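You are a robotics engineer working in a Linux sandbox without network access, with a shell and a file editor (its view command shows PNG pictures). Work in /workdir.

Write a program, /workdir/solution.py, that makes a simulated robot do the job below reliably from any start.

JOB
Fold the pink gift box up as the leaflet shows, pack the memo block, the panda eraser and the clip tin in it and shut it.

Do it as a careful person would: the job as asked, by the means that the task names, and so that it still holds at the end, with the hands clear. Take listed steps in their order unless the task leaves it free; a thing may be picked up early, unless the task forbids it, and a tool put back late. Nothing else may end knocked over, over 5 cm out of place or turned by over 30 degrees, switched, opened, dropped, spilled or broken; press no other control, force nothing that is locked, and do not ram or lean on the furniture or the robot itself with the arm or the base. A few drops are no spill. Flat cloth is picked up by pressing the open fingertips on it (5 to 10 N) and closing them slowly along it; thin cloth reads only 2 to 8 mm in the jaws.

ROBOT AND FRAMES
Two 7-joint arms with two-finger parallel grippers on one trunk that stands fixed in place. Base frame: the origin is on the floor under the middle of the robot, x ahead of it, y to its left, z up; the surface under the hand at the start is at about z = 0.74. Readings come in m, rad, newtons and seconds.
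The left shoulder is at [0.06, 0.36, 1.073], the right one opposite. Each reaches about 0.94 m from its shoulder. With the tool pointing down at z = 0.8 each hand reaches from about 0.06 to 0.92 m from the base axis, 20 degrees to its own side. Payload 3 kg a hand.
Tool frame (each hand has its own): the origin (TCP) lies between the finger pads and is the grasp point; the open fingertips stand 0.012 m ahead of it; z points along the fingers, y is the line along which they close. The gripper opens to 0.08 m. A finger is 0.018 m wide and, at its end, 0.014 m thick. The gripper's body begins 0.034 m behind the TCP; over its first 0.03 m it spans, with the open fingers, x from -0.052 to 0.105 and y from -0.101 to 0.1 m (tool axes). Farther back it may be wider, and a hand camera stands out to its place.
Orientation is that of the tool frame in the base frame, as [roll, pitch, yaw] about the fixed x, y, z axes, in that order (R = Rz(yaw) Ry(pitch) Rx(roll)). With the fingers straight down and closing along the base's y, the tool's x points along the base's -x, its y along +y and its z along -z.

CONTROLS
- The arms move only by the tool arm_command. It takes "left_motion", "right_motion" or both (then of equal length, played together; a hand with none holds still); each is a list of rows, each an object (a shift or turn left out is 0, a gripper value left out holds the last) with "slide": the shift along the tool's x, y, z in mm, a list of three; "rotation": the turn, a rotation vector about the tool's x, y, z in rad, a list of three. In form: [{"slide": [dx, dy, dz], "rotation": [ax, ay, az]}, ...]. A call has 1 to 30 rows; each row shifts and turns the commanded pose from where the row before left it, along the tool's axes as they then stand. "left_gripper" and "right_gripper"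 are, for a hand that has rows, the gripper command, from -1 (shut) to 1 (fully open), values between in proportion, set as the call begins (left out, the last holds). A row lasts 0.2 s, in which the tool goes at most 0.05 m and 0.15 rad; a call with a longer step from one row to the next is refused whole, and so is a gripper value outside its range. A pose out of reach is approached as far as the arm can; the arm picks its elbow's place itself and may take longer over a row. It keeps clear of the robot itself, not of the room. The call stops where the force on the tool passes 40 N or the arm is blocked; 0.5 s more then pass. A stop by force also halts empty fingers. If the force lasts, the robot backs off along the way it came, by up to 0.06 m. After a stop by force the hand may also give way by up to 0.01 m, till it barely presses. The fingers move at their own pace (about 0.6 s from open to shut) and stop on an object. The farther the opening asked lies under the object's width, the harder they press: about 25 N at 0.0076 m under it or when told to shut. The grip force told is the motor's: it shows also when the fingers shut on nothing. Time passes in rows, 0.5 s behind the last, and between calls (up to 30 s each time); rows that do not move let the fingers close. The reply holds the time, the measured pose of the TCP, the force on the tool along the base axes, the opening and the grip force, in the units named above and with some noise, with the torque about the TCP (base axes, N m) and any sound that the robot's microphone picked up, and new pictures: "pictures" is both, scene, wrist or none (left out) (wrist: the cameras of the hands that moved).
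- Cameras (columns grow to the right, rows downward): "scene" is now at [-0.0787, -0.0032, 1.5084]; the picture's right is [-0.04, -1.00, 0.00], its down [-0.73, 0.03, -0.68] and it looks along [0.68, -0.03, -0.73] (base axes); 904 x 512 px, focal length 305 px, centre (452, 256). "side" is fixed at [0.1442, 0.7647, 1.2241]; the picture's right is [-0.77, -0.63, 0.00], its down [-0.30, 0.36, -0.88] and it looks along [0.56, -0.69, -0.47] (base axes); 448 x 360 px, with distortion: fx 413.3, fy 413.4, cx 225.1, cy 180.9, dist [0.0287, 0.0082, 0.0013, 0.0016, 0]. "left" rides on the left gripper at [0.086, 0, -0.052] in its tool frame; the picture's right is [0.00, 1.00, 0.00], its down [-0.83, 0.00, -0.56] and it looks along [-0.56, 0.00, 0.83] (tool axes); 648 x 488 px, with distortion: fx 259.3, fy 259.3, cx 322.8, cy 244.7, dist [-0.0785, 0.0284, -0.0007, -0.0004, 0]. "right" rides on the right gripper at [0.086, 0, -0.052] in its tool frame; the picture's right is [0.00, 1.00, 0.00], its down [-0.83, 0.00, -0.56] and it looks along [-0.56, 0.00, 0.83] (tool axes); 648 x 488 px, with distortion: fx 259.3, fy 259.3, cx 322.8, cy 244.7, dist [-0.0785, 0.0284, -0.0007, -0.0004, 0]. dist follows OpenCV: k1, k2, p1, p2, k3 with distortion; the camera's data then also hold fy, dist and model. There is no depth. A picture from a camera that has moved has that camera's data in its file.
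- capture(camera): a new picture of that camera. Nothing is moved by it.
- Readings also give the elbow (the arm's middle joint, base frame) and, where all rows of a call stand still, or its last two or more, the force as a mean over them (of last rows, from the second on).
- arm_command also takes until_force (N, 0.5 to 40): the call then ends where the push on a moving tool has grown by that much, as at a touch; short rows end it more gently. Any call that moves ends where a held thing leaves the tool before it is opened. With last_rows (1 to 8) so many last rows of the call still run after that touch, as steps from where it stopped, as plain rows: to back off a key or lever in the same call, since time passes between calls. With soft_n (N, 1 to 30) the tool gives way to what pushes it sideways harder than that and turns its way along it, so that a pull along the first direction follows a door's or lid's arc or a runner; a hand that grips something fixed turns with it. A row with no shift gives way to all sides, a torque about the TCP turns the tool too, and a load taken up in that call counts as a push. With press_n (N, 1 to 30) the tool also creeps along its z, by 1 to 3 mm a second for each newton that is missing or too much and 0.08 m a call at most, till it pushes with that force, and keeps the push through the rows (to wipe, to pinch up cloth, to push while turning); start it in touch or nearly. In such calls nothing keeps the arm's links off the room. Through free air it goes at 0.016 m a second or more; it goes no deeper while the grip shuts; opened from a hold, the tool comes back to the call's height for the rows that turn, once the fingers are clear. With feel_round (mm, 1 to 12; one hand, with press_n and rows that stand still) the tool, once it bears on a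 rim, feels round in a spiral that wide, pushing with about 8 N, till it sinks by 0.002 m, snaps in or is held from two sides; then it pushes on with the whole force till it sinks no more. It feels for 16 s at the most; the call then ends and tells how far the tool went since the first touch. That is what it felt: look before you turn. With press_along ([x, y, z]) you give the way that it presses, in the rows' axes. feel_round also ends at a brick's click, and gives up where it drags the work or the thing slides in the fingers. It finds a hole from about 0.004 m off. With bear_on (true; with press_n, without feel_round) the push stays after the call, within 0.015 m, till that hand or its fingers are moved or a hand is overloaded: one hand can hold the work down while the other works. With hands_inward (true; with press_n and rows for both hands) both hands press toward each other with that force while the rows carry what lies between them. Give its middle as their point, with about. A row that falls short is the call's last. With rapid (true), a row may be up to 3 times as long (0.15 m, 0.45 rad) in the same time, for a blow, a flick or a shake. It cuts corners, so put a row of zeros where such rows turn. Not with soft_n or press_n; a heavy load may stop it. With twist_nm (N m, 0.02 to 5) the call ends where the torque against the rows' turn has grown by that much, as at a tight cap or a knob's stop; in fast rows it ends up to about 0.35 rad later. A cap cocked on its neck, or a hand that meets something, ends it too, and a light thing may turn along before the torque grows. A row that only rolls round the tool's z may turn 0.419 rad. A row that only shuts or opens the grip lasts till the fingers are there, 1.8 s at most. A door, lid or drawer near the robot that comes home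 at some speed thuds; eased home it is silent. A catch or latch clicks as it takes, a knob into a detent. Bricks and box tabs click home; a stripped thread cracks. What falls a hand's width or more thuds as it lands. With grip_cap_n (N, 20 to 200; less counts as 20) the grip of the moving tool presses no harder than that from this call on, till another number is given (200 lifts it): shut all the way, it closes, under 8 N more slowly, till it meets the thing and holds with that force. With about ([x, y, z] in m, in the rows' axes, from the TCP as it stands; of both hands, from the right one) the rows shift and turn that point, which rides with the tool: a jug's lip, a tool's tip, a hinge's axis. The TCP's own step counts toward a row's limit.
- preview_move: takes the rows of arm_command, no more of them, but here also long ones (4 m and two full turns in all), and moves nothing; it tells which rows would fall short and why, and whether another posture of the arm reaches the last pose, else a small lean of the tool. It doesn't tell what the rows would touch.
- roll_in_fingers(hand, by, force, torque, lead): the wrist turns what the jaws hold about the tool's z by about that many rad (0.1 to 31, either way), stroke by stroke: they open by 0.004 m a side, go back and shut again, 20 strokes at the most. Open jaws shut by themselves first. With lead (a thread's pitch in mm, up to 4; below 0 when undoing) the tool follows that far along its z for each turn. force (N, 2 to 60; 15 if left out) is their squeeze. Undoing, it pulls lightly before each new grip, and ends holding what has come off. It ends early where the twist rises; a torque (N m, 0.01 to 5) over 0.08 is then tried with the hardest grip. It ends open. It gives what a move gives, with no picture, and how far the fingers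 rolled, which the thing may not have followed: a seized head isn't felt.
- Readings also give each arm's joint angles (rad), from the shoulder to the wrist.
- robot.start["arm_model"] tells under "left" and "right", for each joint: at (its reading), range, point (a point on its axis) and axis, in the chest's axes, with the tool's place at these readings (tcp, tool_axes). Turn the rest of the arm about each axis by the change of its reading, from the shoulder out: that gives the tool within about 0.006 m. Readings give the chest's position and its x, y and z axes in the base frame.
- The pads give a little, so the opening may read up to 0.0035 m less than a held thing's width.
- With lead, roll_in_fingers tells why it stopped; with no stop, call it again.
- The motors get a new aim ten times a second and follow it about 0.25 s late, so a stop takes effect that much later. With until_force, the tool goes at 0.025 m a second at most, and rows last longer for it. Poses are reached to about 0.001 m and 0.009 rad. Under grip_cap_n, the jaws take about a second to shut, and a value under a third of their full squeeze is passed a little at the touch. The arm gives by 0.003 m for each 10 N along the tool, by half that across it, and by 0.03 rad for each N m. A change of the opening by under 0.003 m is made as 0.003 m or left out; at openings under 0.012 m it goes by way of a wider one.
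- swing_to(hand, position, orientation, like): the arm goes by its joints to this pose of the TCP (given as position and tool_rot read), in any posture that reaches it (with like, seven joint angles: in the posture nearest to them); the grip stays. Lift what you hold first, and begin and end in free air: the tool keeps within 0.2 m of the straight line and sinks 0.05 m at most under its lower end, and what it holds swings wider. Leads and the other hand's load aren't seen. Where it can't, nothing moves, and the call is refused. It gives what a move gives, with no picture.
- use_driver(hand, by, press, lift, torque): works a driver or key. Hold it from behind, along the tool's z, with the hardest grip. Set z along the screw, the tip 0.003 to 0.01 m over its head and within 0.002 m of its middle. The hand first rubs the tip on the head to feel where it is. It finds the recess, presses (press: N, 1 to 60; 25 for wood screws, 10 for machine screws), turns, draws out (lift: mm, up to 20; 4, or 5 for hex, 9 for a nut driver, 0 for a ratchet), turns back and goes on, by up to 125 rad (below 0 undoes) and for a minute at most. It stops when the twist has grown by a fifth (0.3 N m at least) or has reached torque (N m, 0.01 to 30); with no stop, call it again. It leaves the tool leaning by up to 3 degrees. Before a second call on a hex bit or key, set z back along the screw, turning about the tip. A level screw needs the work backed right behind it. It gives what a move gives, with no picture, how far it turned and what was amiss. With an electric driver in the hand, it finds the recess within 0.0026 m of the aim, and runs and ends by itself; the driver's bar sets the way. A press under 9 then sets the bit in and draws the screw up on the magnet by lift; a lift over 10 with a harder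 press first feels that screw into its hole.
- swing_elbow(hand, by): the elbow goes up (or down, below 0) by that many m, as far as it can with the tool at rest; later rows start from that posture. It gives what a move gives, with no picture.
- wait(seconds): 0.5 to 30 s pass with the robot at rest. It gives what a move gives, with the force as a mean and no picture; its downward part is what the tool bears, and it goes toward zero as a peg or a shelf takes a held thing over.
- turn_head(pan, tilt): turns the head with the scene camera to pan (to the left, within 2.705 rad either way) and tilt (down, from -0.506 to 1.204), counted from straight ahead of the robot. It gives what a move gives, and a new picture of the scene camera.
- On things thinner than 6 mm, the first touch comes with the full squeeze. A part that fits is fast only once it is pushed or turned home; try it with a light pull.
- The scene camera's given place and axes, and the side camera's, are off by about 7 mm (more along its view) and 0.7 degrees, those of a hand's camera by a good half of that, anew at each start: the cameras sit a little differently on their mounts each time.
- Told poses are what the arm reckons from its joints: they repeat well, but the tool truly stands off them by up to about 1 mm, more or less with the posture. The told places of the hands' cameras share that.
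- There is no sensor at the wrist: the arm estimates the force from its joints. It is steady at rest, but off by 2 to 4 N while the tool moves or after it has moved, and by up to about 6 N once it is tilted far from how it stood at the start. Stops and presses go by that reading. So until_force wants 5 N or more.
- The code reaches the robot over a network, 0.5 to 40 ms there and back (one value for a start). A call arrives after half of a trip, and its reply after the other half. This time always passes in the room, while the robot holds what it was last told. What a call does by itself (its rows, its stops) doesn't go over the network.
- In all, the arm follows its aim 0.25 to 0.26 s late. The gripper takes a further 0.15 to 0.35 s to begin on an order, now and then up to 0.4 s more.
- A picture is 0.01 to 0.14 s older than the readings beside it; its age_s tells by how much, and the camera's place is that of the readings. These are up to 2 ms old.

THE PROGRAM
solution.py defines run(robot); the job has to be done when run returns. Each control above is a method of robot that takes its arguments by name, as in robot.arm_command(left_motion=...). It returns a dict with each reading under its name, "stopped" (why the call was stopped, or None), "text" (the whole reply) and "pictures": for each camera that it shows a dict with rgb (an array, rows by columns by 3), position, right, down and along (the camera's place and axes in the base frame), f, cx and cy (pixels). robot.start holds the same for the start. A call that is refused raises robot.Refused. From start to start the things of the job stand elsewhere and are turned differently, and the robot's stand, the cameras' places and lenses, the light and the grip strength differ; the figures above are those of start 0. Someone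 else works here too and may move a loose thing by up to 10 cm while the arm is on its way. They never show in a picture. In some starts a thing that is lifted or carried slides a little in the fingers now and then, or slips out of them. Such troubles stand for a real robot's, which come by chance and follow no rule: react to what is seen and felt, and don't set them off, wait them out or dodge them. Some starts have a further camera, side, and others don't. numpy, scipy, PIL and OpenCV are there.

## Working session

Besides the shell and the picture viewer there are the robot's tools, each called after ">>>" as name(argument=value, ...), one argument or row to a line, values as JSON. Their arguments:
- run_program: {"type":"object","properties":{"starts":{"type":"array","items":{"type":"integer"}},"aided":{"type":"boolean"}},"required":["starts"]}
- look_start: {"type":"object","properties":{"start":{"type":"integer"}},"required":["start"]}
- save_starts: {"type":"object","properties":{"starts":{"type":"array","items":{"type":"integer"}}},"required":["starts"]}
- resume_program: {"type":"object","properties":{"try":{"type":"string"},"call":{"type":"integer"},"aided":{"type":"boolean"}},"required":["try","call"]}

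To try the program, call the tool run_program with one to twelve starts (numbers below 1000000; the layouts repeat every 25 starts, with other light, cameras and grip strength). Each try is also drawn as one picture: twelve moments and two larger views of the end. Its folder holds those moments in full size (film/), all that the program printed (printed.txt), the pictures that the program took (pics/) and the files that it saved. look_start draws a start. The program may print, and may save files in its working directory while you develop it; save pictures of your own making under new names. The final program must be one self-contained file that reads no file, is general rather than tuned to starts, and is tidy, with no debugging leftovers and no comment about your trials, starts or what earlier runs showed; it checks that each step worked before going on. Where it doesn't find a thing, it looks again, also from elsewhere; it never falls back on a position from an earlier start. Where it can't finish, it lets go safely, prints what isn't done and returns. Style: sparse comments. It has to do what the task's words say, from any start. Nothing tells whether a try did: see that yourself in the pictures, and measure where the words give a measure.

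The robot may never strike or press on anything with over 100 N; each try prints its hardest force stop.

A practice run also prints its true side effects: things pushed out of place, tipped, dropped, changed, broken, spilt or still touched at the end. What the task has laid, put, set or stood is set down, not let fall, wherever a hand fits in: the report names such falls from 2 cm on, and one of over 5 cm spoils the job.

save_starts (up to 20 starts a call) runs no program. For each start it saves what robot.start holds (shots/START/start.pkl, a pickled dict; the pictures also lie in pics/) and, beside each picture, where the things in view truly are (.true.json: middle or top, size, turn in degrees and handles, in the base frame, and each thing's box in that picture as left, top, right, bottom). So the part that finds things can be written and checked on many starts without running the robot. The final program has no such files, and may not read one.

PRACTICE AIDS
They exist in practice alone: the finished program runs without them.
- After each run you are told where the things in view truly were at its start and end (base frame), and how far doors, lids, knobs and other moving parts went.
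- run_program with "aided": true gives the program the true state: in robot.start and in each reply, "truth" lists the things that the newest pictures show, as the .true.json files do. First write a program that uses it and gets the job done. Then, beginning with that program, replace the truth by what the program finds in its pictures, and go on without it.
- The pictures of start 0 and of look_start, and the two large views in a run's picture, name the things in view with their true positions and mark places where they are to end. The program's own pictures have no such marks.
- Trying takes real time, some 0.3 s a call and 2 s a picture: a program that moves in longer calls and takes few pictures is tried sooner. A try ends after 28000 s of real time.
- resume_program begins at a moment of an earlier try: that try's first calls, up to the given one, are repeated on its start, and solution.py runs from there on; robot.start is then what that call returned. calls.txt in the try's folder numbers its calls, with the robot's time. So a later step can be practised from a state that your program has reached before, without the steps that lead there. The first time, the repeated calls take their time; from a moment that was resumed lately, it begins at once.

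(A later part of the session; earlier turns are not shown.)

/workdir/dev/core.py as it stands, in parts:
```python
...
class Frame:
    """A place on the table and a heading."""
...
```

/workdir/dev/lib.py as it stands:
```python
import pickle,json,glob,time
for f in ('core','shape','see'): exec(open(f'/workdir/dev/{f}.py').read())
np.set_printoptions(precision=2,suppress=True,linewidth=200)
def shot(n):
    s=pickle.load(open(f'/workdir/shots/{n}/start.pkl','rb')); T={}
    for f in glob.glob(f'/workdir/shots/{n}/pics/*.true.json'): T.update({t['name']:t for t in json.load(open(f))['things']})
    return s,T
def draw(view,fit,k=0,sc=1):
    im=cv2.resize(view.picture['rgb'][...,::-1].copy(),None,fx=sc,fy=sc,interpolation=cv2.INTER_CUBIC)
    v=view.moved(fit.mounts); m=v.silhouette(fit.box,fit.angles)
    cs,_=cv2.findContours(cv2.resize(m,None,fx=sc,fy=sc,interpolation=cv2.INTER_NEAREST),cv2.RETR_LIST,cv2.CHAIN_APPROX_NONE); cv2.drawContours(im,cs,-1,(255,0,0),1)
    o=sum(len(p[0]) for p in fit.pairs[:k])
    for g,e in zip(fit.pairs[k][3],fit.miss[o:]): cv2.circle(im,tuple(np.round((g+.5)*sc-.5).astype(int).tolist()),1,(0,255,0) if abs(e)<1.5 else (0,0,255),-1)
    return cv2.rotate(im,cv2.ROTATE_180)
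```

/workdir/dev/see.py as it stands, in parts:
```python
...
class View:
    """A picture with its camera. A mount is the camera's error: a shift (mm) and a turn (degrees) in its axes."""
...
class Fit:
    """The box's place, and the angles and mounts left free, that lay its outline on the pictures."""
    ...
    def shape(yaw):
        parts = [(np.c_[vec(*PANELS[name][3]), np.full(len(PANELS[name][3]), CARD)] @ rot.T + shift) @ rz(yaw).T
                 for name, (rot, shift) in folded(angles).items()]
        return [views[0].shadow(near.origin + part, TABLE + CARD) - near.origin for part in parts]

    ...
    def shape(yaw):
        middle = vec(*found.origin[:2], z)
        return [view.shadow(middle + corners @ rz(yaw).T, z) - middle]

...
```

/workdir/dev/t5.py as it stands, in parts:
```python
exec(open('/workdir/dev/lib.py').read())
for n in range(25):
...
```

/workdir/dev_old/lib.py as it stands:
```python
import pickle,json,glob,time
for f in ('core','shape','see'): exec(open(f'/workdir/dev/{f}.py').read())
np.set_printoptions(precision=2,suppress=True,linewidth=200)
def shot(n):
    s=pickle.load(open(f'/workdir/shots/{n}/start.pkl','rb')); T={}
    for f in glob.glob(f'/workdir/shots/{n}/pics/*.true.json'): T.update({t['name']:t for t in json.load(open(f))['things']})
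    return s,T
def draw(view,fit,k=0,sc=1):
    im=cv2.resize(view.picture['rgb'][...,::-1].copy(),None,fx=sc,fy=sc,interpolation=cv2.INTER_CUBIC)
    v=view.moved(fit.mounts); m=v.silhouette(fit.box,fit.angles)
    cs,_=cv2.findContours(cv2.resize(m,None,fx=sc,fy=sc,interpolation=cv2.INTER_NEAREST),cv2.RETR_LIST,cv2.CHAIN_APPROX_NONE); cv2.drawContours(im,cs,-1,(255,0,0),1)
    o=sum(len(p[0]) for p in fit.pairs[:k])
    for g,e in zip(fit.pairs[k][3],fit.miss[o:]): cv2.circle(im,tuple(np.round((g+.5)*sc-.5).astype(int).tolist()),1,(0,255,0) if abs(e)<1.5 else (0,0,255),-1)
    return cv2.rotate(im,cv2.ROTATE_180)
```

>>> run_program(
  starts=[27,32,37,41,44,46],
  aided=true,
)

```text
start 27: the program ran to its end; ended at 366 s after 211 calls; force stops 1, the hardest at 40 N; side effects: gift lid is still touched; picture: runs/041_start27/film.png
truly, at the start (base frame, m): pink gift box middle [0.626, 0.138, 0.741], turned -12.0 degrees; memo block middle [0.777, -0.133, 0.753], turned 109.0 degrees; pink gift box inside top [0.626, 0.139, 0.743], turned -12.0 degrees; panda eraser middle [0.7, -0.155, 0.752], turned 100.0 degrees; clip tin middle [0.862, -0.109, 0.753], turned 106.0 degrees; pink gift box left lid wing middle [0.567, 0.366, 0.741], turned to 0.0 degrees (shut 90.0, open 0.0); pink gift box lid middle [0.67, 0.34, 0.741], turned to 0.0 degrees (shut 90.0, open 0.0); pink gift box left back ear middle [0.535, 0.266, 0.741], turned to 0.0 degrees (shut 90.0, open 0.0); pink gift box back wall middle [0.648, 0.242, 0.741], turned to -0.0 degrees (shut 90.0, open 0.0); pink gift box lid flap middle [0.69, 0.435, 0.741], turned to 0.0 degrees (shut 90.0, open 0.0); pink gift box right lid wing middle [0.774, 0.321, 0.741], turned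 to 0.0 degrees (shut 90.0, open 0.0); pink gift box right back ear middle [0.761, 0.216, 0.741], turned to 0.0 degrees (shut 90.0, open 0.0); pink gift box left side middle [0.512, 0.163, 0.741], turned to 0.0 degrees (shut 90.0, open 0.0); pink gift box inner wall middle [0.591, -0.02, 0.741], turned to 0.0 degrees (shut 90.0, open 0.0); pink gift box right side middle [0.739, 0.113, 0.741], turned to 0.0 degrees (shut 90.0, open 0.0); pink gift box wall top middle [0.597, 0.007, 0.741], turned to -0.0 degrees (shut 90.0, open 0.0)
truly, at the end (base frame, m): pink gift box middle [0.568, 0.193, 0.742], turned -5.0 degrees; memo block middle [0.777, -0.133, 0.753], turned 109.0 degrees; pink gift box inside top [0.568, 0.194, 0.743], turned -5.0 degrees; panda eraser middle [0.7, -0.155, 0.752], turned 100.0 degrees; clip tin middle [0.862, -0.109, 0.753], turned 106.0 degrees; pink gift box lid middle [0.587, 0.399, 0.741], turned to 0.1 degrees (shut 90.0, open 0.0); pink gift box back wall middle [0.578, 0.298, 0.742], turned to -0.2 degrees (shut 90.0, open 0.0); pink gift box right lid wing middle [0.693, 0.392, 0.742], turned to 0.3 degrees (shut 90.0, open 0.0); pink gift box lid flap middle [0.596, 0.495, 0.742], turned to 1.3 degrees (shut 90.0, open 0.0); pink gift box left lid wing middle [0.482, 0.412, 0.742], turned to 0.3 degrees (shut 90.0, open 0.0); pink gift box right back ear middle [0.639, 0.264, 0.766], turned to 90.9 degrees (shut 90.0, open 0.0); pink gift box left back ear middle [0.512, 0.276, 0.766], turned to 90.4 degrees (shut 90.0, open 0.0); pink gift box wall top middle [0.561, 0.114, 0.791], turned to 81.7 degrees (shut 90.0, open 0.0); pink gift box front wall middle [0.56, 0.111, 0.766], turned to 89.5 degrees (shut 90.0, open 0.0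); pink gift box inner wall middle [0.561, 0.118, 0.767], turned to 97.3 degrees (shut 90.0, open 0.0); pink gift box left front ear middle [0.499, 0.12, 0.766], turned to 89.6 degrees (shut 90.0, open 0.0)
truly, parts that move: pink gift box left lid wing turns from 90 (shut) to 0 (open) degrees: 0 at the start, 0 to 0.3 on the way, 0.3 at the end; pink gift box lid turns from 90 (shut) to 0 (open) degrees: 0 at the start, -0.4 to 6.3 on the way, 0.1 at the end; pink gift box left back ear turns from 90 (shut) to 0 (open) degrees: 0 at the start, -22.1 to 156.4 on the way, 90.4 at the end; pink gift box back wall turns from 90 (shut) to 0 (open) degrees: -0 at the start, -11.7 to 0.3 on the way, -0.2 at the end; pink gift box lid flap turns from 90 (shut) to 0 (open) degrees: 0 at the start, 0 to 1.6 on the way, 1.3 at the end; pink gift box right lid wing turns from 90 (shut) to 0 (open) degrees: 0 at the start, 0 to 0.3 on the way, 0.3 at the end; pink gift box right back ear turns from 90 (shut) to 0 (open) degrees: 0 at the start, -24.3 to 155.8 on the way, 90.9 at the end; pink gift box left side turns from 90 (shut) to 0 (open) degrees: 0 at the start, -0.1 to 145.8 on the way, 90.4 at the end
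HARD at call 200

start 32: the program crashed; ended at 144 s after 94 calls; force stops 5, the hardest at 40 N; side effects: gift is still touched; picture: runs/041_start32/film.png
truly, at the start (base frame, m): pink gift box middle [0.514, 0.095, 0.741], turned -2.0 degrees; memo block middle [0.516, -0.215, 0.753], turned -65.0 degrees; pink gift box inside top [0.514, 0.097, 0.743], turned -2.0 degrees; panda eraser middle [0.59, -0.186, 0.752], turned -74.0 degrees; clip tin middle [0.434, -0.248, 0.753], turned -68.0 degrees; pink gift box right back ear middle [0.633, 0.197, 0.741], turned to 0.0 degrees (shut 90.0, open 0.0); pink gift box right lid wing middle [0.626, 0.302, 0.741], turned to 0.0 degrees (shut 90.0, open 0.0); blue present tray middle [0.508, -0.218, 0.746], turned -158.0 degrees; gift box leaflet middle [0.872, 0.171, 0.873], turned -96.0 degrees; pink gift box back wall middle [0.517, 0.201, 0.741], turned to -0.0 degrees (shut 90.0, open 0.0); pink gift box right side middle [0.63, 0.092, 0.741], turned to 0.0 degrees (shut 90.0, open 0.0); pink gift box lid middle [0.52, 0.302, 0.741], turned to 0.0 degrees (shut 90.0, open 0.0); pink gift box inner wall middle [0.509, -0.067, 0.741], turned to -0.0 degrees (shut 90.0, open 0.0); pink gift box lid flap middle [0.523, 0.399, 0.741], turned to 0.0 degrees (shut 90.0, open 0.0); pink gift box wall top middle [0.51, -0.039, 0.741], turned to -0.0 degrees (shut 90.0, open 0.0); pink gift box left lid wing middle [0.415, 0.308, 0.741], turned to 0.0 degrees (shut 90.0, open 0.0)
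truly, at the end (base frame, m): pink gift box middle [0.513, 0.169, 0.741], turned -3.0 degrees; memo block middle [0.516, -0.215, 0.753], turned -65.0 degrees; pink gift box inside top [0.513, 0.171, 0.743], turned -3.0 degrees; panda eraser middle [0.59, -0.186, 0.752], turned -74.0 degrees; clip tin middle [0.434, -0.248, 0.753], turned -68.0 degrees; pink gift box front wall middle [0.507, 0.063, 0.742], turned to 0.2 degrees (shut 90.0, open 0.0); pink gift box left side middle [0.397, 0.175, 0.742], turned to 0.6 degrees (shut 90.0, open 0.0); pink gift box left back ear middle [0.403, 0.281, 0.742], turned to 0.2 degrees (shut 90.0, open 0.0); pink gift box wall top middle [0.506, 0.035, 0.742], turned to -0.4 degrees (shut 90.0, open 0.0); pink gift box right front ear middle [0.605, 0.057, 0.765], turned to -7.0 degrees (shut 90.0, open 0.0); pink gift box inner wall middle [0.504, 0.008, 0.742], turned to 0.4 degrees (shut 90.0, open 0.0); pink gift box right side middle [0.608, 0.164, 0.766], turned to 82.4 degrees (shut 90.0, open 0.0); pink gift box left front ear middle [0.391, 0.068, 0.742], turned to 0.5 degrees (shut 90.0, open 0.0); pink gift box back wall middle [0.519, 0.275, 0.742], turned to -0.0 degrees (shut 90.0, open 0.0); pink gift box left lid wing middle [0.419, 0.385, 0.742], turned to 0.0 degrees (shut 90.0, open 0.0); pink gift box right back ear middle [0.617, 0.269, 0.765], turned to -7.8 degrees (shut 90.0, open 0.0)
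truly, parts that move: pink gift box right back ear turns from 90 (shut) to 0 (open) degrees: 0 at the start, -22.6 to 0.1 on the way, -7.8 at the end; pink gift box right lid wing turns from 90 (shut) to 0 (open) degrees: 0 at the start, 0 to 0 on the way, 0 at the end; pink gift box back wall turns from 90 (shut) to 0 (open) degrees: -0 at the start, -1.3 to 0.1 on the way, -0 at the end; pink gift box right side turns from 90 (shut) to 0 (open) degrees: 0 at the start, 0 to 146 on the way, 82.4 at the end; pink gift box lid turns from 90 (shut) to 0 (open) degrees: 0 at the start, 0 to 0 on the way, 0 at the end; pink gift box inner wall turns from 90 (shut) to 0 (open) degrees: -0 at the start, -0 to 1.7 on the way, 0.4 at the end; pink gift box lid flap turns from 90 (shut) to 0 (open) degrees: 0 at the start, 0 to 0 on the way, 0 at the end; pink gift box wall top turns from 90 (shut) to 0 (open) degrees: -0 at the start, -0.4 to 1.1 on the way, -0.4 at the end
HARD at call 13
HARD at call 20
HARD at call 62
HARD at call 91
HARD at call 94
hard stops

start 37: the program crashed; ended at 403 s after 210 calls; force stops 5, the hardest at 45 N; side effects: gift roll is still touched; gift inner is still touched; gift lid is still touched; picture: runs/041_start37/film.png
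truly, at the start (base frame, m): pink gift box middle [0.719, 0.289, 0.741], turned 10.0 degrees; memo block middle [0.766, -0.13, 0.753], turned -144.0 degrees; pink gift box inside top [0.718, 0.291, 0.743], turned 10.0 degrees; panda eraser middle [0.81, -0.197, 0.752], turned -153.0 degrees; clip tin middle [0.718, -0.057, 0.753], turned -147.0 degrees; pink gift box left back ear middle [0.587, 0.374, 0.741], turned to 0.0 degrees (shut 90.0, open 0.0); pink gift box left side middle [0.604, 0.27, 0.741], turned to 0.0 degrees (shut 90.0, open 0.0); pink gift box left lid wing middle [0.579, 0.479, 0.741], turned to 0.0 degrees (shut 90.0, open 0.0); pink gift box back wall middle [0.701, 0.394, 0.741], turned to -0.0 degrees (shut 90.0, open 0.0); pink gift box left front ear middle [0.622, 0.164, 0.741], turned to -0.0 degrees (shut 90.0, open 0.0); pink gift box lid middle [0.684, 0.493, 0.741], turned to 0.0 degrees (shut 90.0, open 0.0); pink gift box front wall middle [0.736, 0.184, 0.741], turned to -0.0 degrees (shut 90.0, open 0.0); pink gift box lid flap middle [0.668, 0.588, 0.741], turned to 0.0 degrees (shut 90.0, open 0.0); pink gift box wall top middle [0.741, 0.157, 0.741], turned to -0.0 degrees (shut 90.0, open 0.0); pink gift box right back ear middle [0.816, 0.412, 0.741], turned to 0.0 degrees (shut 90.0, open 0.0); pink gift box inner wall middle [0.745, 0.13, 0.741], turned to -0.0 degrees (shut 90.0, open 0.0)
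truly, at the end (base frame, m): pink gift box middle [0.579, 0.28, 0.742], turned -1.0 degrees; memo block middle [0.766, -0.13, 0.753], turned -144.0 degrees; pink gift box inside top [0.579, 0.282, 0.743], turned -1.0 degrees; panda eraser middle [0.81, -0.197, 0.752], turned -153.0 degrees; clip tin middle [0.718, -0.057, 0.753], turned -147.0 degrees; pink gift box wall top middle [0.578, 0.192, 0.79], turned to 90.9 degrees (shut 90.0, open 0.0); pink gift box inner wall middle [0.578, 0.219, 0.793], turned to 4.8 degrees (shut 90.0, open 0.0); pink gift box front wall middle [0.578, 0.193, 0.766], turned to 78.6 degrees (shut 90.0, open 0.0); pink gift box lid middle [0.582, 0.487, 0.741], turned to 0.2 degrees (shut 90.0, open 0.0); pink gift box back wall middle [0.581, 0.386, 0.742], turned to -0.3 degrees (shut 90.0, open 0.0); pink gift box right front ear middle [0.641, 0.2, 0.767], turned to 89.1 degrees (shut 90.0, open 0.0); pink gift box left front ear middle [0.515, 0.202, 0.767], turned to 89.2 degrees (shut 90.0, open 0.0); pink gift box right lid wing middle [0.688, 0.489, 0.742], turned to 0.3 degrees (shut 90.0, open 0.0); pink gift box right back ear middle [0.645, 0.357, 0.767], turned to 90.3 degrees (shut 90.0, open 0.0); pink gift box left back ear middle [0.516, 0.358, 0.767], turned to 91.1 degrees (shut 90.0, open 0.0); pink gift box left lid wing middle [0.476, 0.492, 0.742], turned to 0.1 degrees (shut 90.0, open 0.0)
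truly, parts that move: pink gift box left back ear turns from 90 (shut) to 0 (open) degrees: 0 at the start, -20.9 to 157.6 on the way, 91.1 at the end; pink gift box left side turns from 90 (shut) to 0 (open) degrees: 0 at the start, -1.1 to 145.3 on the way, 91.1 at the end; pink gift box left lid wing turns from 90 (shut) to 0 (open) degrees: 0 at the start, 0 to 0.1 on the way, 0.1 at the end; pink gift box back wall turns from 90 (shut) to 0 (open) degrees: -0 at the start, -2 to 2.5 on the way, -0.3 at the end; pink gift box left front ear turns from 90 (shut) to 0 (open) degrees: -0 at the start, -20.5 to 155.3 on the way, 89.2 at the end; pink gift box lid turns from 90 (shut) to 0 (open) degrees: 0 at the start, -0.4 to 1.6 on the way, 0.2 at the end; pink gift box front wall turns from 90 (shut) to 0 (open) degrees: -0 at the start, -0.1 to 101 on the way, 78.6 at the end; pink gift box lid flap turns from 90 (shut) to 0 (open) degrees: 0 at the start, 0 to 0.2 on the way, 0.2 at the end
HARD at call 145
HARD at call 207
HARD at call 208
HARD at call 209
HARD at call 210
hard stops

start 41: the program crashed; ended at 224 s after 122 calls; force stops 0; side effects: gift inner is still touched; picture: runs/041_start41/film.png
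truly, at the start (base frame, m): pink gift box middle [0.675, 0.045, 0.741], turned 33.0 degrees; memo block middle [0.702, -0.245, 0.753], turned 97.0 degrees; pink gift box inside top [0.674, 0.046, 0.743], turned 33.0 degrees; panda eraser middle [0.623, -0.252, 0.752], turned 88.0 degrees; clip tin middle [0.79, -0.239, 0.753], turned 94.0 degrees; pink gift box right back ear middle [0.714, 0.197, 0.741], turned to 0.0 degrees (shut 90.0, open 0.0); pink gift box back wall middle [0.616, 0.134, 0.741], turned to -0.0 degrees (shut 90.0, open 0.0); pink gift box right lid wing middle [0.648, 0.279, 0.741], turned to 0.0 degrees (shut 90.0, open 0.0); pink gift box lid middle [0.561, 0.218, 0.741], turned to -0.0 degrees (shut 90.0, open 0.0); pink gift box right side middle [0.772, 0.108, 0.741], turned to 0.0 degrees (shut 90.0, open 0.0); blue present tray middle [0.71, -0.245, 0.746], turned 4.0 degrees; pink gift box lid flap middle [0.508, 0.299, 0.741], turned to 0.0 degrees (shut 90.0, open 0.0); pink gift box left lid wing middle [0.471, 0.163, 0.741], turned to 0.0 degrees (shut 90.0, open 0.0); pink gift box left back ear middle [0.52, 0.07, 0.741], turned to 0.0 degrees (shut 90.0, open 0.0); pink gift box left front ear middle [0.636, -0.109, 0.741], turned to -0.0 degrees (shut 90.0, open 0.0); pink gift box left side middle [0.577, -0.019, 0.741], turned to 0.0 degrees (shut 90.0, open 0.0)
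truly, at the end (base frame, m): pink gift box middle [0.572, 0.185, 0.742], turned 3.0 degrees; memo block middle [0.702, -0.245, 0.753], turned 97.0 degrees; pink gift box inside top [0.572, 0.187, 0.743], turned 3.0 degrees; panda eraser middle [0.623, -0.252, 0.752], turned 88.0 degrees; clip tin middle [0.79, -0.239, 0.753], turned 94.0 degrees; pink gift box inner wall middle [0.58, 0.024, 0.741], turned to 0.5 degrees (shut 90.0, open 0.0); pink gift box wall top middle [0.578, 0.051, 0.741], turned to -0.5 degrees (shut 90.0, open 0.0); pink gift box front wall middle [0.577, 0.079, 0.742], turned to -0.0 degrees (shut 90.0, open 0.0); pink gift box right front ear middle [0.676, 0.083, 0.765], turned to -7.2 degrees (shut 90.0, open 0.0); pink gift box left front ear middle [0.478, 0.073, 0.765], turned to -8.1 degrees (shut 90.0, open 0.0); pink gift box right side middle [0.667, 0.19, 0.766], turned to 80.5 degrees (shut 90.0, open 0.0); pink gift box left back ear middle [0.5, 0.261, 0.77], turned to 87.8 degrees (shut 90.0, open 0.0); pink gift box right back ear middle [0.636, 0.264, 0.77], turned to 94.6 degrees (shut 90.0, open 0.0); pink gift box left side middle [0.477, 0.18, 0.766], turned to 81.3 degrees (shut 90.0, open 0.0); pink gift box back wall middle [0.566, 0.291, 0.742], turned to 0.0 degrees (shut 90.0, open 0.0); pink gift box lid middle [0.561, 0.392, 0.742], turned to -0.0 degrees (shut 90.0, open 0.0)
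truly, parts that move: pink gift box right back ear turns from 90 (shut) to 0 (open) degrees: 0 at the start, -22 to 160.1 on the way, 94.6 at the end; pink gift box back wall turns from 90 (shut) to 0 (open) degrees: -0 at the start, -1.5 to 0.1 on the way, 0 at the end; pink gift box right lid wing turns from 90 (shut) to 0 (open) degrees: 0 at the start, 0 to 0.1 on the way, 0.1 at the end; pink gift box lid turns from 90 (shut) to 0 (open) degrees: -0 at the start, -0.4 to 0.4 on the way, -0 at the end; pink gift box right side turns from 90 (shut) to 0 (open) degrees: 0 at the start, 0 to 145.8 on the way, 80.5 at the end; pink gift box lid flap turns from 90 (shut) to 0 (open) degrees: 0 at the start, 0 to 0 on the way, 0 at the end; pink gift box left lid wing turns from 90 (shut) to 0 (open) degrees: 0 at the start, 0 to 0 on the way, -0 at the end; pink gift box left back ear turns from 90 (shut) to 0 (open) degrees: 0 at the start, -23.5 to 156.6 on the way, 87.8 at the end
Traceback (most recent call last):
  File "solution.py", line 933, in run
    j.do('prepare'); j.do('fold_sides'); j.do('fold_ears',1); j.do('fold_ears',-1); j.do('fold_front')
                                         ~~~~^^^^^^^^^^^^^^^
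  File "solution.py", line 923, in do
    s.stage=name; log('STAGE',name,a,'call',s.spy.n,'t=%.0f'%s.spy.time); getattr(s,name)(*a)
                                                                          ~~~~~~~~~~~~~~~^^^^
  File "solution.py", line 843, in fold_ears
    raise Failed("the ears don't stay in")
<run_path>.Failed: the ears don't stay in

start 44: the program crashed; ended at 208 s after 142 calls; force stops 5, the hardest at 40 N; side effects: gift is still touched; picture: runs/041_start44/film.png
truly, at the start (base frame, m): pink gift box middle [0.635, 0.186, 0.741], turned 14.0 degrees; memo block middle [0.731, -0.164, 0.753], turned -3.0 degrees; pink gift box inside top [0.634, 0.188, 0.743], turned 14.0 degrees; panda eraser middle [0.739, -0.085, 0.752], turned -12.0 degrees; clip tin middle [0.722, -0.252, 0.753], turned -6.0 degrees; pink gift box left side middle [0.522, 0.158, 0.741], turned to 0.0 degrees (shut 90.0, open 0.0); pink gift box back wall middle [0.609, 0.289, 0.741], turned to -0.0 degrees (shut 90.0, open 0.0); pink gift box left back ear middle [0.497, 0.261, 0.741], turned to 0.0 degrees (shut 90.0, open 0.0); pink gift box front wall middle [0.66, 0.083, 0.741], turned to -0.0 degrees (shut 90.0, open 0.0); pink gift box left front ear middle [0.548, 0.054, 0.741], turned to -0.0 degrees (shut 90.0, open 0.0); pink gift box lid middle [0.585, 0.388, 0.741], turned to 0.0 degrees (shut 90.0, open 0.0); pink gift box left lid wing middle [0.482, 0.365, 0.741], turned to 0.0 degrees (shut 90.0, open 0.0); pink gift box right side middle [0.748, 0.214, 0.741], turned to 0.0 degrees (shut 90.0, open 0.0); pink gift box right back ear middle [0.722, 0.317, 0.741], turned to 0.0 degrees (shut 90.0, open 0.0); pink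 gift box wall top middle [0.667, 0.056, 0.741], turned to -0.0 degrees (shut 90.0, open 0.0); pink gift box inner wall middle [0.674, 0.029, 0.741], turned to 0.0 degrees (shut 90.0, open 0.0)
truly, at the end (base frame, m): pink gift box middle [0.586, 0.195, 0.741], turned 1.0 degrees; memo block middle [0.731, -0.164, 0.753], turned -3.0 degrees; pink gift box inside top [0.586, 0.196, 0.743], turned 1.0 degrees; panda eraser middle [0.739, -0.085, 0.752], turned -12.0 degrees; clip tin middle [0.722, -0.252, 0.753], turned -6.0 degrees; pink gift box front wall middle [0.589, 0.088, 0.742], turned to 0.2 degrees (shut 90.0, open 0.0); pink gift box left side middle [0.47, 0.192, 0.742], turned to 0.0 degrees (shut 90.0, open 0.0); pink gift box left back ear middle [0.468, 0.298, 0.742], turned to 0.1 degrees (shut 90.0, open 0.0); pink gift box wall top middle [0.589, 0.061, 0.742], turned to -0.4 degrees (shut 90.0, open 0.0); pink gift box inner wall middle [0.59, 0.033, 0.742], turned to 0.4 degrees (shut 90.0, open 0.0); pink gift box right front ear middle [0.688, 0.09, 0.765], turned to -5.2 degrees (shut 90.0, open 0.0); pink gift box right side middle [0.683, 0.197, 0.766], turned to 76.7 degrees (shut 90.0, open 0.0); pink gift box left front ear middle [0.473, 0.085, 0.742], turned to 0.8 degrees (shut 90.0, open 0.0); pink gift box back wall middle [0.584, 0.301, 0.742], turned to -0.0 degrees (shut 90.0, open 0.0); pink gift box left lid wing middle [0.476, 0.403, 0.742], turned to 0.0 degrees (shut 90.0, open 0.0); pink gift box right back ear middle [0.684, 0.303, 0.765], turned to -5.5 degrees (shut 90.0, open 0.0)
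truly, parts that move: pink gift box left side turns from 90 (shut) to 0 (open) degrees: 0 at the start, 0 to 1 on the way, 0 at the end; pink gift box back wall turns from 90 (shut) to 0 (open) degrees: -0 at the start, -1.5 to 0.1 on the way, -0 at the end; pink gift box left back ear turns from 90 (shut) to 0 (open) degrees: 0 at the start, 0 to 0.1 on the way, 0.1 at the end; pink gift box front wall turns from 90 (shut) to 0 (open) degrees: -0 at the start, -1.7 to 1 on the way, 0.2 at the end; pink gift box left front ear turns from 90 (shut) to 0 (open) degrees: -0 at the start, -0 to 0.8 on the way, 0.8 at the end; pink gift box lid turns from 90 (shut) to 0 (open) degrees: 0 at the start, -0.1 to 0.1 on the way, 0.1 at the end; pink gift box left lid wing turns from 90 (shut) to 0 (open) degrees: 0 at the start, 0 to 0 on the way, 0 at the end; pink gift box right side turns from 90 (shut) to 0 (open) degrees: 0 at the start, 0 to 144.8 on the way, 76.7 at the end
HARD at call 12
HARD at call 83
HARD at call 115
HARD at call 139
HARD at call 142
hard stops

start 46: the program ran to its end; ended at 362 s after 200 calls; force stops 0; side effects: gift lid is still touched; picture: runs/041_start46/film.png
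truly, at the start (base frame, m): pink gift box middle [0.71, 0.21, 0.741], turned -13.0 degrees; memo block middle [0.741, -0.066, 0.753], turned 99.0 degrees; pink gift box inside top [0.71, 0.212, 0.743], turned -13.0 degrees; panda eraser middle [0.662, -0.074, 0.752], turned 90.0 degrees; clip tin middle [0.829, -0.057, 0.753], turned 96.0 degrees; pink gift box left side middle [0.596, 0.236, 0.741], turned to 0.0 degrees (shut 90.0, open 0.0); pink gift box left back ear middle [0.62, 0.339, 0.741], turned to 0.0 degrees (shut 90.0, open 0.0); blue present tray middle [0.749, -0.065, 0.746], turned 6.0 degrees; pink gift box left front ear middle [0.573, 0.131, 0.741], turned to -0.0 degrees (shut 90.0, open 0.0); pink gift box inner wall middle [0.674, 0.052, 0.741], turned to 0.0 degrees (shut 90.0, open 0.0); pink gift box left lid wing middle [0.653, 0.439, 0.741], turned to 0.0 degrees (shut 90.0, open 0.0); pink gift box wall top middle [0.68, 0.079, 0.741], turned to -0.0 degrees (shut 90.0, open 0.0); pink gift box back wall middle [0.733, 0.314, 0.741], turned to -0.0 degrees (shut 90.0, open 0.0); pink gift box front wall middle [0.686, 0.106, 0.741], turned to -0.0 degrees (shut 90.0, open 0.0)
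truly, at the end (base frame, m): pink gift box middle [0.581, 0.238, 0.742], turned -3.0 degrees; memo block middle [0.741, -0.066, 0.753], turned 99.0 degrees; pink gift box inside top [0.581, 0.24, 0.743], turned -3.0 degrees; panda eraser middle [0.662, -0.074, 0.752], turned 90.0 degrees; clip tin middle [0.829, -0.057, 0.753], turned 96.0 degrees; pink gift box lid middle [0.591, 0.445, 0.741], turned to 0.1 degrees (shut 90.0, open 0.0); pink gift box back wall middle [0.586, 0.344, 0.741], turned to -0.1 degrees (shut 90.0, open 0.0); pink gift box right lid wing middle [0.697, 0.443, 0.742], turned to 0.3 degrees (shut 90.0, open 0.0); pink gift box lid flap middle [0.596, 0.541, 0.742], turned to 0.1 degrees (shut 90.0, open 0.0); pink gift box left lid wing middle [0.486, 0.453, 0.741], turned to 0.1 degrees (shut 90.0, open 0.0); pink gift box right back ear middle [0.649, 0.312, 0.766], turned to 91.3 degrees (shut 90.0, open 0.0); pink gift box left back ear middle [0.521, 0.318, 0.766], turned to 91.4 degrees (shut 90.0, open 0.0); pink gift box wall top middle [0.577, 0.159, 0.791], turned to 83.9 degrees (shut 90.0, open 0.0); pink gift box front wall middle [0.577, 0.156, 0.766], turned to 89.5 degrees (shut 90.0, open 0.0); pink gift box inner wall middle [0.577, 0.163, 0.767], turned to 95.3 degrees (shut 90.0, open 0.0); pink gift box left front ear middle [0.514, 0.163, 0.766], turned to 89.6 degrees (shut 90.0, open 0.0)
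truly, parts that move: pink gift box left side turns from 90 (shut) to 0 (open) degrees: 0 at the start, -0.8 to 146.1 on the way, 89.6 at the end; pink gift box left back ear turns from 90 (shut) to 0 (open) degrees: 0 at the start, -22.8 to 156.6 on the way, 91.4 at the end; pink gift box left front ear turns from 90 (shut) to 0 (open) degrees: -0 at the start, -22.5 to 156.9 on the way, 89.6 at the end; pink gift box inner wall turns from 90 (shut) to 0 (open) degrees: 0 at the start, 0 to 112.4 on the way, 95.3 at the end; pink gift box left lid wing turns from 90 (shut) to 0 (open) degrees: 0 at the start, 0 to 0.1 on the way, 0.1 at the end; pink gift box wall top turns from 90 (shut) to 0 (open) degrees: -0 at the start, -0.4 to 101.2 on the way, 83.9 at the end; pink gift box back wall turns from 90 (shut) to 0 (open) degrees: -0 at the start, -11.8 to 0.4 on the way, -0.1 at the end; pink gift box front wall turns from 90 (shut) to 0 (open) degrees: -0 at the start, -0.1 to 103 on the way, 89.5 at the end
```

```bash
cd /workdir; ls runs/041_start27 | head -30 | tr '\n' ' '; for s in 27 46; do grep -hE "^(FIT|CAL|STAGE|HARD)" $(find runs/041_start$s -name log.txt) | cut -c1-190; done
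```

```text
calls.txt film film.png log.txt pics printed.txt solution.py state062.pkl state108.pkl state123.pkl state146.pkl state211.pkl v001.pkl v002.pkl v003.pkl v004.pkl v005.pkl v006.pkl v007.pkl v008.pkl v009.pkl v010.pkl v011.pkl v012.pkl v013.pkl v014.pkl v015.pkl v016.pkl v017.pkl v018.pkl STAGE prepare () call 0 t=0
FIT v2 left good 162 0.97 at [626.9 132.9] -12.7 doubt [0.2 0.2 0.1] err [ 2.3 -4.4] -0.4 
FIT v3 left good 164 0.96 at [626.9 132.8] -12.7 doubt [0.2 0.2 0.1] err [ 2.3 -4.5] -0.4 
FIT v4 left good 162 0.96 at [568.3 185. ] -7.3 doubt [0.1 0.2 0.1] err [ 1.8 -3.9] -0.3 
FIT v5 left good 159 0.95 at [561.8 185.9] -6.4 doubt [0.2 0.2 0.1] err [ 2.1 -3.9] -0.3 
FIT v6 left good 162 0.95 at [560.3 185.4] -5.6 doubt [0.2 0.2 0.1] err [ 1.8 -4. ] -0.3 
FIT v7 left good 162 0.96 at [560.1 185.4] -5.4 doubt [0.2 0.2 0.1] err [ 1.9 -4.3] -0.3 
FIT v8 left good 163 0.95 at [559.4 185.8] -5.0 doubt [0.2 0.2 0.1] err [ 2.  -3.8] -0.4 
CAL [-2.03, -1.55, -1.64, -0.01, -0.0, -0.31] [-2.51, 0.75, 4.79, 0.13, -0.13, 0.03] err [-0.4 -1.7] -0.0
STAGE fold_sides () call 62 t=0
FIT v15 left good 146 0.85 at [557.6 188.8] -4.7 doubt [0.1 0.2 0.1] err [-0.8 -1.9] -0.1 
FIT v16 left good 161 0.93 at [561.1 190.5] -4.7 doubt [0.2 0.2 0.1] err [ 0.3 -2. ] 0.1 far=20(24.6) near=27(22.5)
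FIT v17 left good 103 0.76 at [562.4 192.5] -4.6 doubt [0.5 0.2 0.1] err [ 0.1 -1.2] 0.0 far=89(85.3) near=89(84.8)
STAGE fold_ears (1,) call 108 t=0
FIT v18 left good 83 0.54 at [560.  191.7] -5.9 doubt [0.2 0.3 0.1] err [-2.8 -2.1] -1.0 far back ear=92(91.1) near back ear=93(90.6)
STAGE fold_ears (-1,) call 123 t=0
FIT v19 right good 58 0.43 at [558.5 191.6] -3.4 doubt [0.4 0.4 0.2] err [-5.3 -2.5] 1.4 
FIT v20 right good 82 0.53 at [566.  191.5] -5.6 doubt [0.3 0.2 0.1] err [ 2.4 -1.8] -0.6 far front ear=93(90.2) near front ear=92(91.8)
STAGE fold_front () call 146 t=0
FIT v21 right good 80 0.56 at [566.2 191.5] -5.7 doubt [0.3 0.3 0.2] err [ 1.9 -1.4] -0.7 
FIT v22 right good 80 0.52 at [567.5 192.5] -5.7 doubt [0.3 0.5 0.1] err [ 1.8 -1.2] -0.6 front=16(None)
HARD at call 200
FIT v23 right good 90 0.64 at [567.8 191.9] -5.5 doubt [0.4 0.2 0.2] err [-0.1 -0.8] -0.2 front=86(89.5)
STAGE prepare () call 0 t=0
FIT v2 left good 88 0.51 at [708.3 207. ] -12.3 doubt [0.2 0.3 0.1] err [-0.7 -3.2] 0.3 
FIT v3 left good 89 0.52 at [705.  208.1] -13.0 doubt [0.2 0.3 0.1] err [-4.2 -2.8] -0.3 
FIT v4 left good 80 0.47 at [585.3 233.4] -5.8 doubt [0.2 0.2 0.1] err [-4.7 -0.4] -0.0 
FIT v5 left good 86 0.51 at [564.7 229.5] -2.8 doubt [0.2 0.4 0.1] err [-4.5 -3.4] -0.3 
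CAL [2.93, -2.97, 4.05, -0.21, -0.16, 0.05] [-0.76, 4.25, -4.08, -0.05, -0.07, -0.26] err [-0.7 -0.7] -0.0
STAGE fold_sides () call 41 t=0
FIT v12 left good 138 0.83 at [570.4 233.5] -2.5 doubt [0.1 0.2 0.1] err [-0.1 -0.7] -0.1 
FIT v13 left good 155 0.93 at [574.6 235.9] -2.9 doubt [0.2 0.2 0.1] err [-0.1 -0.6] 0.0 far=20(24.4) near=22(23.0)
FIT v14 left good 97 0.74 at [574.9 238.8] -2.4 doubt [0.5 0.2 0.1] err [0.3 0.1] 0.1 far=89(85.2) near=89(85.0)
STAGE fold_ears (1,) call 87 t=0
FIT v15 left BAD 51 0.33 at [574.6 241.1] -3.3 doubt [0.4 0.4 0.1] err [-1.6  2.4] -0.5 far back ear=91(91.5) near back ear=92(91.6)
FIT v16 left BAD 84 0.38 at [575.7 239.5] -2.7 doubt [0.3 0.4 0.1] err [-0.4  0.9] 0.0 far back ear=91(91.5) near back ear=90(91.6)
FIT v17 left good 94 0.42 at [575.7 240.2] -2.8 doubt [0.3 0.4 0.1] err [-0.4  1.6] -0.1 far back ear=90(91.5) near back ear=92(91.6)
STAGE fold_ears (-1,) call 108 t=0
FIT v18 right BAD 56 0.40 at [571.4 238. ] -1.4 doubt [0.4 0.3 0.2] err [-4.8 -0.8] 1.4 
FIT v19 right BAD 57 0.34 at [575.9 238.1] -2.8 doubt [0.4 0.2 0.1] err [-0.9 -0.6] -0.1 
FIT v20 right good 83 0.42 at [575.7 238. ] -2.7 doubt [0.3 0.2 0.1] err [-1.  -0.7] 0.0 
FIT v21 right good 67 0.42 at [577.3 238.1] -2.8 doubt [0.4 0.2 0.2] err [ 0.1 -0.6] -0.0 far front ear=90(91.5) near front ear=90(91.7)
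STAGE fold_front () call 136 t=0
FIT v22 right good 65 0.43 at [576.5 238.4] -2.6 doubt [0.5 0.2 0.2] err [-1.5 -0.2] 0.1 
FIT v23 right good 70 0.45 at [578.5 237.9] -2.7 doubt [0.4 0.5 0.1] err [-0.3 -1.8] 0.1 front=19(None)
FIT v24 right good 88 0.61 at [579.9 238.8] -2.9 doubt [0.4 0.2 0.2] err [-1.1  1.1] -0.1 front=86(89.5)
```

```bash
cd /workdir; sed -n 8,26p runs/041_start32/log.txt | cut -c1-250; echo; grep -B4 -A1 HARD runs/041_start32/log.txt | tail -19 | cut -c1-200
```

```text
FIT v2 left good 142 0.84 at [517.   97.4] -1.4 doubt [0.1 0.2 0.1] err [2.6 2.5] 0.4 
7 l [ -0.4  70.1 200.8]   F [ 3 -1 -2] w80 |o1 [-3 -3  1] -1   
8 wait  
9 capture left 
FIT v3 left good 141 0.84 at [517.2  97. ] -1.4 doubt [0.2 0.2 0.1] err [2.8 2.1] 0.4 
10 l [-0.1 30.1 24.7]   F [2 1 0] w80 |o1 [-3 -2  1] -1   
11 l [-0.4 30.3 15.5] e[-0.4  0.3 10.5]  F [ 1 -1  2] w80 |o1 [-3 -2  1] -1   TOUCH
12 l [ 0.2 30.  15.4] e[ 0.2 -0.   7.9]  F [-4  0 21] w80 |o1 [-2 -2  1] -1   
HARD at call 13
13 l [-3.4 59.9 15.6] e[ 14.1 -61.1   8.1] ea2 F [1 0 1] w80 |o2 [-6 26  1] -1   stopped in row 8 (left hand): the force on the tool passed its limit at 40 N (the readings are from after the stop); the commanded pose is now the measured one
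14 l [ -0.5  70.2 199.3]   F [ 1 -1  2] w80 |o2 [  7 -49   1] -2   
15 wait  
16 capture left 
FIT v4 left good 122 0.81 at [514.8 124.4] -1.7 doubt [0.2 0.3 0.1] err [2.9 1.2] 0.4 
17 l [-0.4 29.2 23.2]   F [ 2 -1  1] w80 |o1 [-3 -2  1] -0   
18 l [-0.1 29.5 15.3] e[-0.1 -0.5 10.3]  F [1 0 2] w80 |o1 [-3 -2  1] -0   TOUCH
19 l [-0.  29.5 15. ] e[-0.  -0.5  7.7]  F [-4  2 21] w80 |o1 [-3 -2  1] -0   
HARD at call 20
20 l [-10.3  80.4  15.6] e[  4.5 -10.3   8.3]  F [1 0 0] w80 |o1 [-12  46   1] -0   stopped in row 12 (left hand): the force on the tool passed its limit at 40 N (the readings are from after the stop); the commanded pose is now the measured one

HARD at call 20
20 l [-10.3  80.4  15.6] e[  4.5 -10.3   8.3]  F [1 0 0] w80 |o1 [-12  46   1] -0   stopped in row 12 (left hand): the force on the tool passed its limit at 40 N (the readings are from after the stop)
--
58 l [-161.3   55.6   19.6]   F [2 0 1] w0/24N |o29 [-1  3  1] 0   
59 l [-162.2   55.2   12.4] e[-1.2  0.2  6.7]  F [ 2 -1  0] w0/25N |o27 [-1  3  1] 0   TOUCH
60 l [-160.7   55.    12.7]   F [2 0 0] w0/25N |o25 [-1  3  1] 0   
61 l [-153.4   55.7   12.6] e[-11.4   0.7  -0.3]  F [2 0 1] w0/25N |o26 [1 3 1] 0   TOUCH
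HARD at call 62
62 l [-153.8   54.7   12.3] e[-5.5 -0.3  0.9]  F [ 3 -2  3] w0/25N |o4 [1 3 1] 0   stopped in row 4 (left hand): the force on the tool passed its limit at 40 N (the readings are from after the stop); 
--
88 wait  
89 capture left 
FIT v15 left good 114 0.75 at [509.4 170.4] -1.5 doubt [0.2 0.2 0.1] err [ 0.6 -1.3] 0.3 
90 l [-161.8   55.3   18.8]   F [1 0 2] w0/25N |o27 [0 2 1] -0   
HARD at call 91
91 l [-162.7   56.3   12.6] e[-1.7  1.3  6.9]  F [ 0 -1  0] w9/2N |o3 [0 1 2] -0   stopped in row 4 (left ha
92 l [-159.5   54.5   12.4]   F [ 4 -1 -1] w0 |o4 [0 1 1] -0   
93 l [-152.1   54.2   12.5] e[-10.1  -0.8  -0.6]  F [2 1 1] w0 |o2 [ 3 -1  2] -1   TOUCH
HARD at call 94
```

View /workdir/runs/041_start32/film.png

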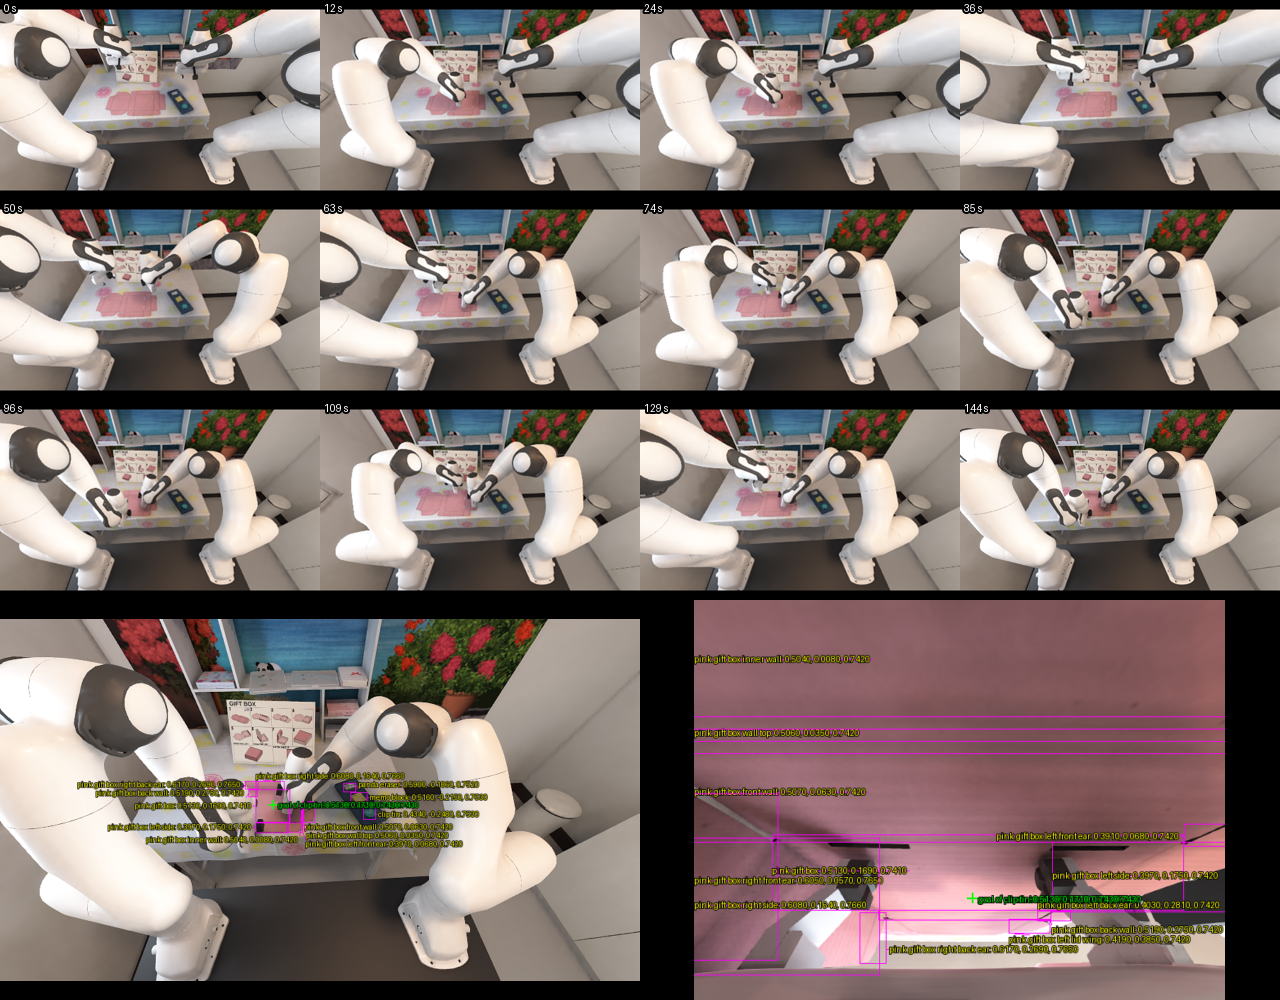

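```bash
cd /workdir; cat >> dev/lib.py <<'E'
def load(run,k):
    d=pickle.load(open(glob.glob(f'/workdir/runs/*{run}*/v{k:03d}.pkl')[0],'rb')); p=dict(d['pic']); p['rgb']=cv2.imdecode(p.pop('png'),1)
    d['view']=View(d['camera'],p,d['mount']); d['box']=Frame(*d['box']); d['true']=d['true'] and Frame(*d['true']); return d
def sheet(ims,cols):
    while len(ims)%cols: ims.append(ims[0]*0)
    cv2.imwrite('/workdir/pics/a.png',np.vstack([np.hstack(ims[i:i+cols]) for i in range(0,len(ims),cols)]))
E
cat > dev/v.py <<'E'
import sys
exec(open('/workdir/dev/lib.py').read())
ims=[]; sc=float(sys.argv[2])
for a in sys.argv[3:]:
    run,k=a.split(':'); d=load(run,int(k)); v=d['view']
    f=Fit([v],d['box'],d['angles'],{n:5 for n in d['angles']} if 0 else {})
    im=draw(v,f,0,2)[-int(2*v.size[1]):]; im=cv2.resize(im,None,fx=sc/2,fy=sc/2,interpolation=cv2.INTER_AREA); cv2.putText(im,a+' %.2f'%f.share,(3,14),0,.5,(255,0,0),1); ims.append(im)
h=min(i.shape[0] for i in ims); sheet([i[:h] for i in ims],int(sys.argv[1]))
E
grep -E "^(FIT|CAL|STAGE|HARD)" runs/041_start41/log.txt | tail -8 | cut -c1-200; python3 dev/v.py 2 1.2 041_start46:14 041_start46:15 041_start46:18 041_start46:23 041_start27:18 041_start27:19
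```

```text
STAGE fold_sides () call 42 t=0
FIT v12 left good 128 0.76 at [567.  180.5] 3.1 doubt [0.1 0.3 0.1] err [ 0.2 -0.8] -0.0 
FIT v13 left good 142 0.85 at [571.  182.2] 2.5 doubt [0.2 0.3 0.1] err [ 0.4 -1.1] 0.1 far=22(24.8) near=20(21.6)
FIT v14 left good 91 0.70 at [571.7 184.6] 3.0 doubt [0.6 0.4 0.1] err [ 0.7 -0.1] -0.0 far=89(84.8) near=89(85.1)
STAGE fold_ears (1,) call 88 t=0
FIT v15 left good 65 0.46 at [569.2 184.4] 2.0 doubt [0.2 0.4 0.1] err [-2.5 -0.1] -0.8 far back ear=-2(91.4) near back ear=92(87.8)
FIT v16 left good 63 0.44 at [569.5 184.8] 2.1 doubt [0.2 0.4 0.1] err [-2.2  0.4] -0.8 far back ear=-3(94.6) near back ear=91(87.8)
FIT v17 left good 66 0.46 at [569.2 184.7] 2.0 doubt [0.2 0.4 0.1] err [-2.5  0.1] -0.8 far back ear=-3(94.6) near back ear=91(87.8)
```

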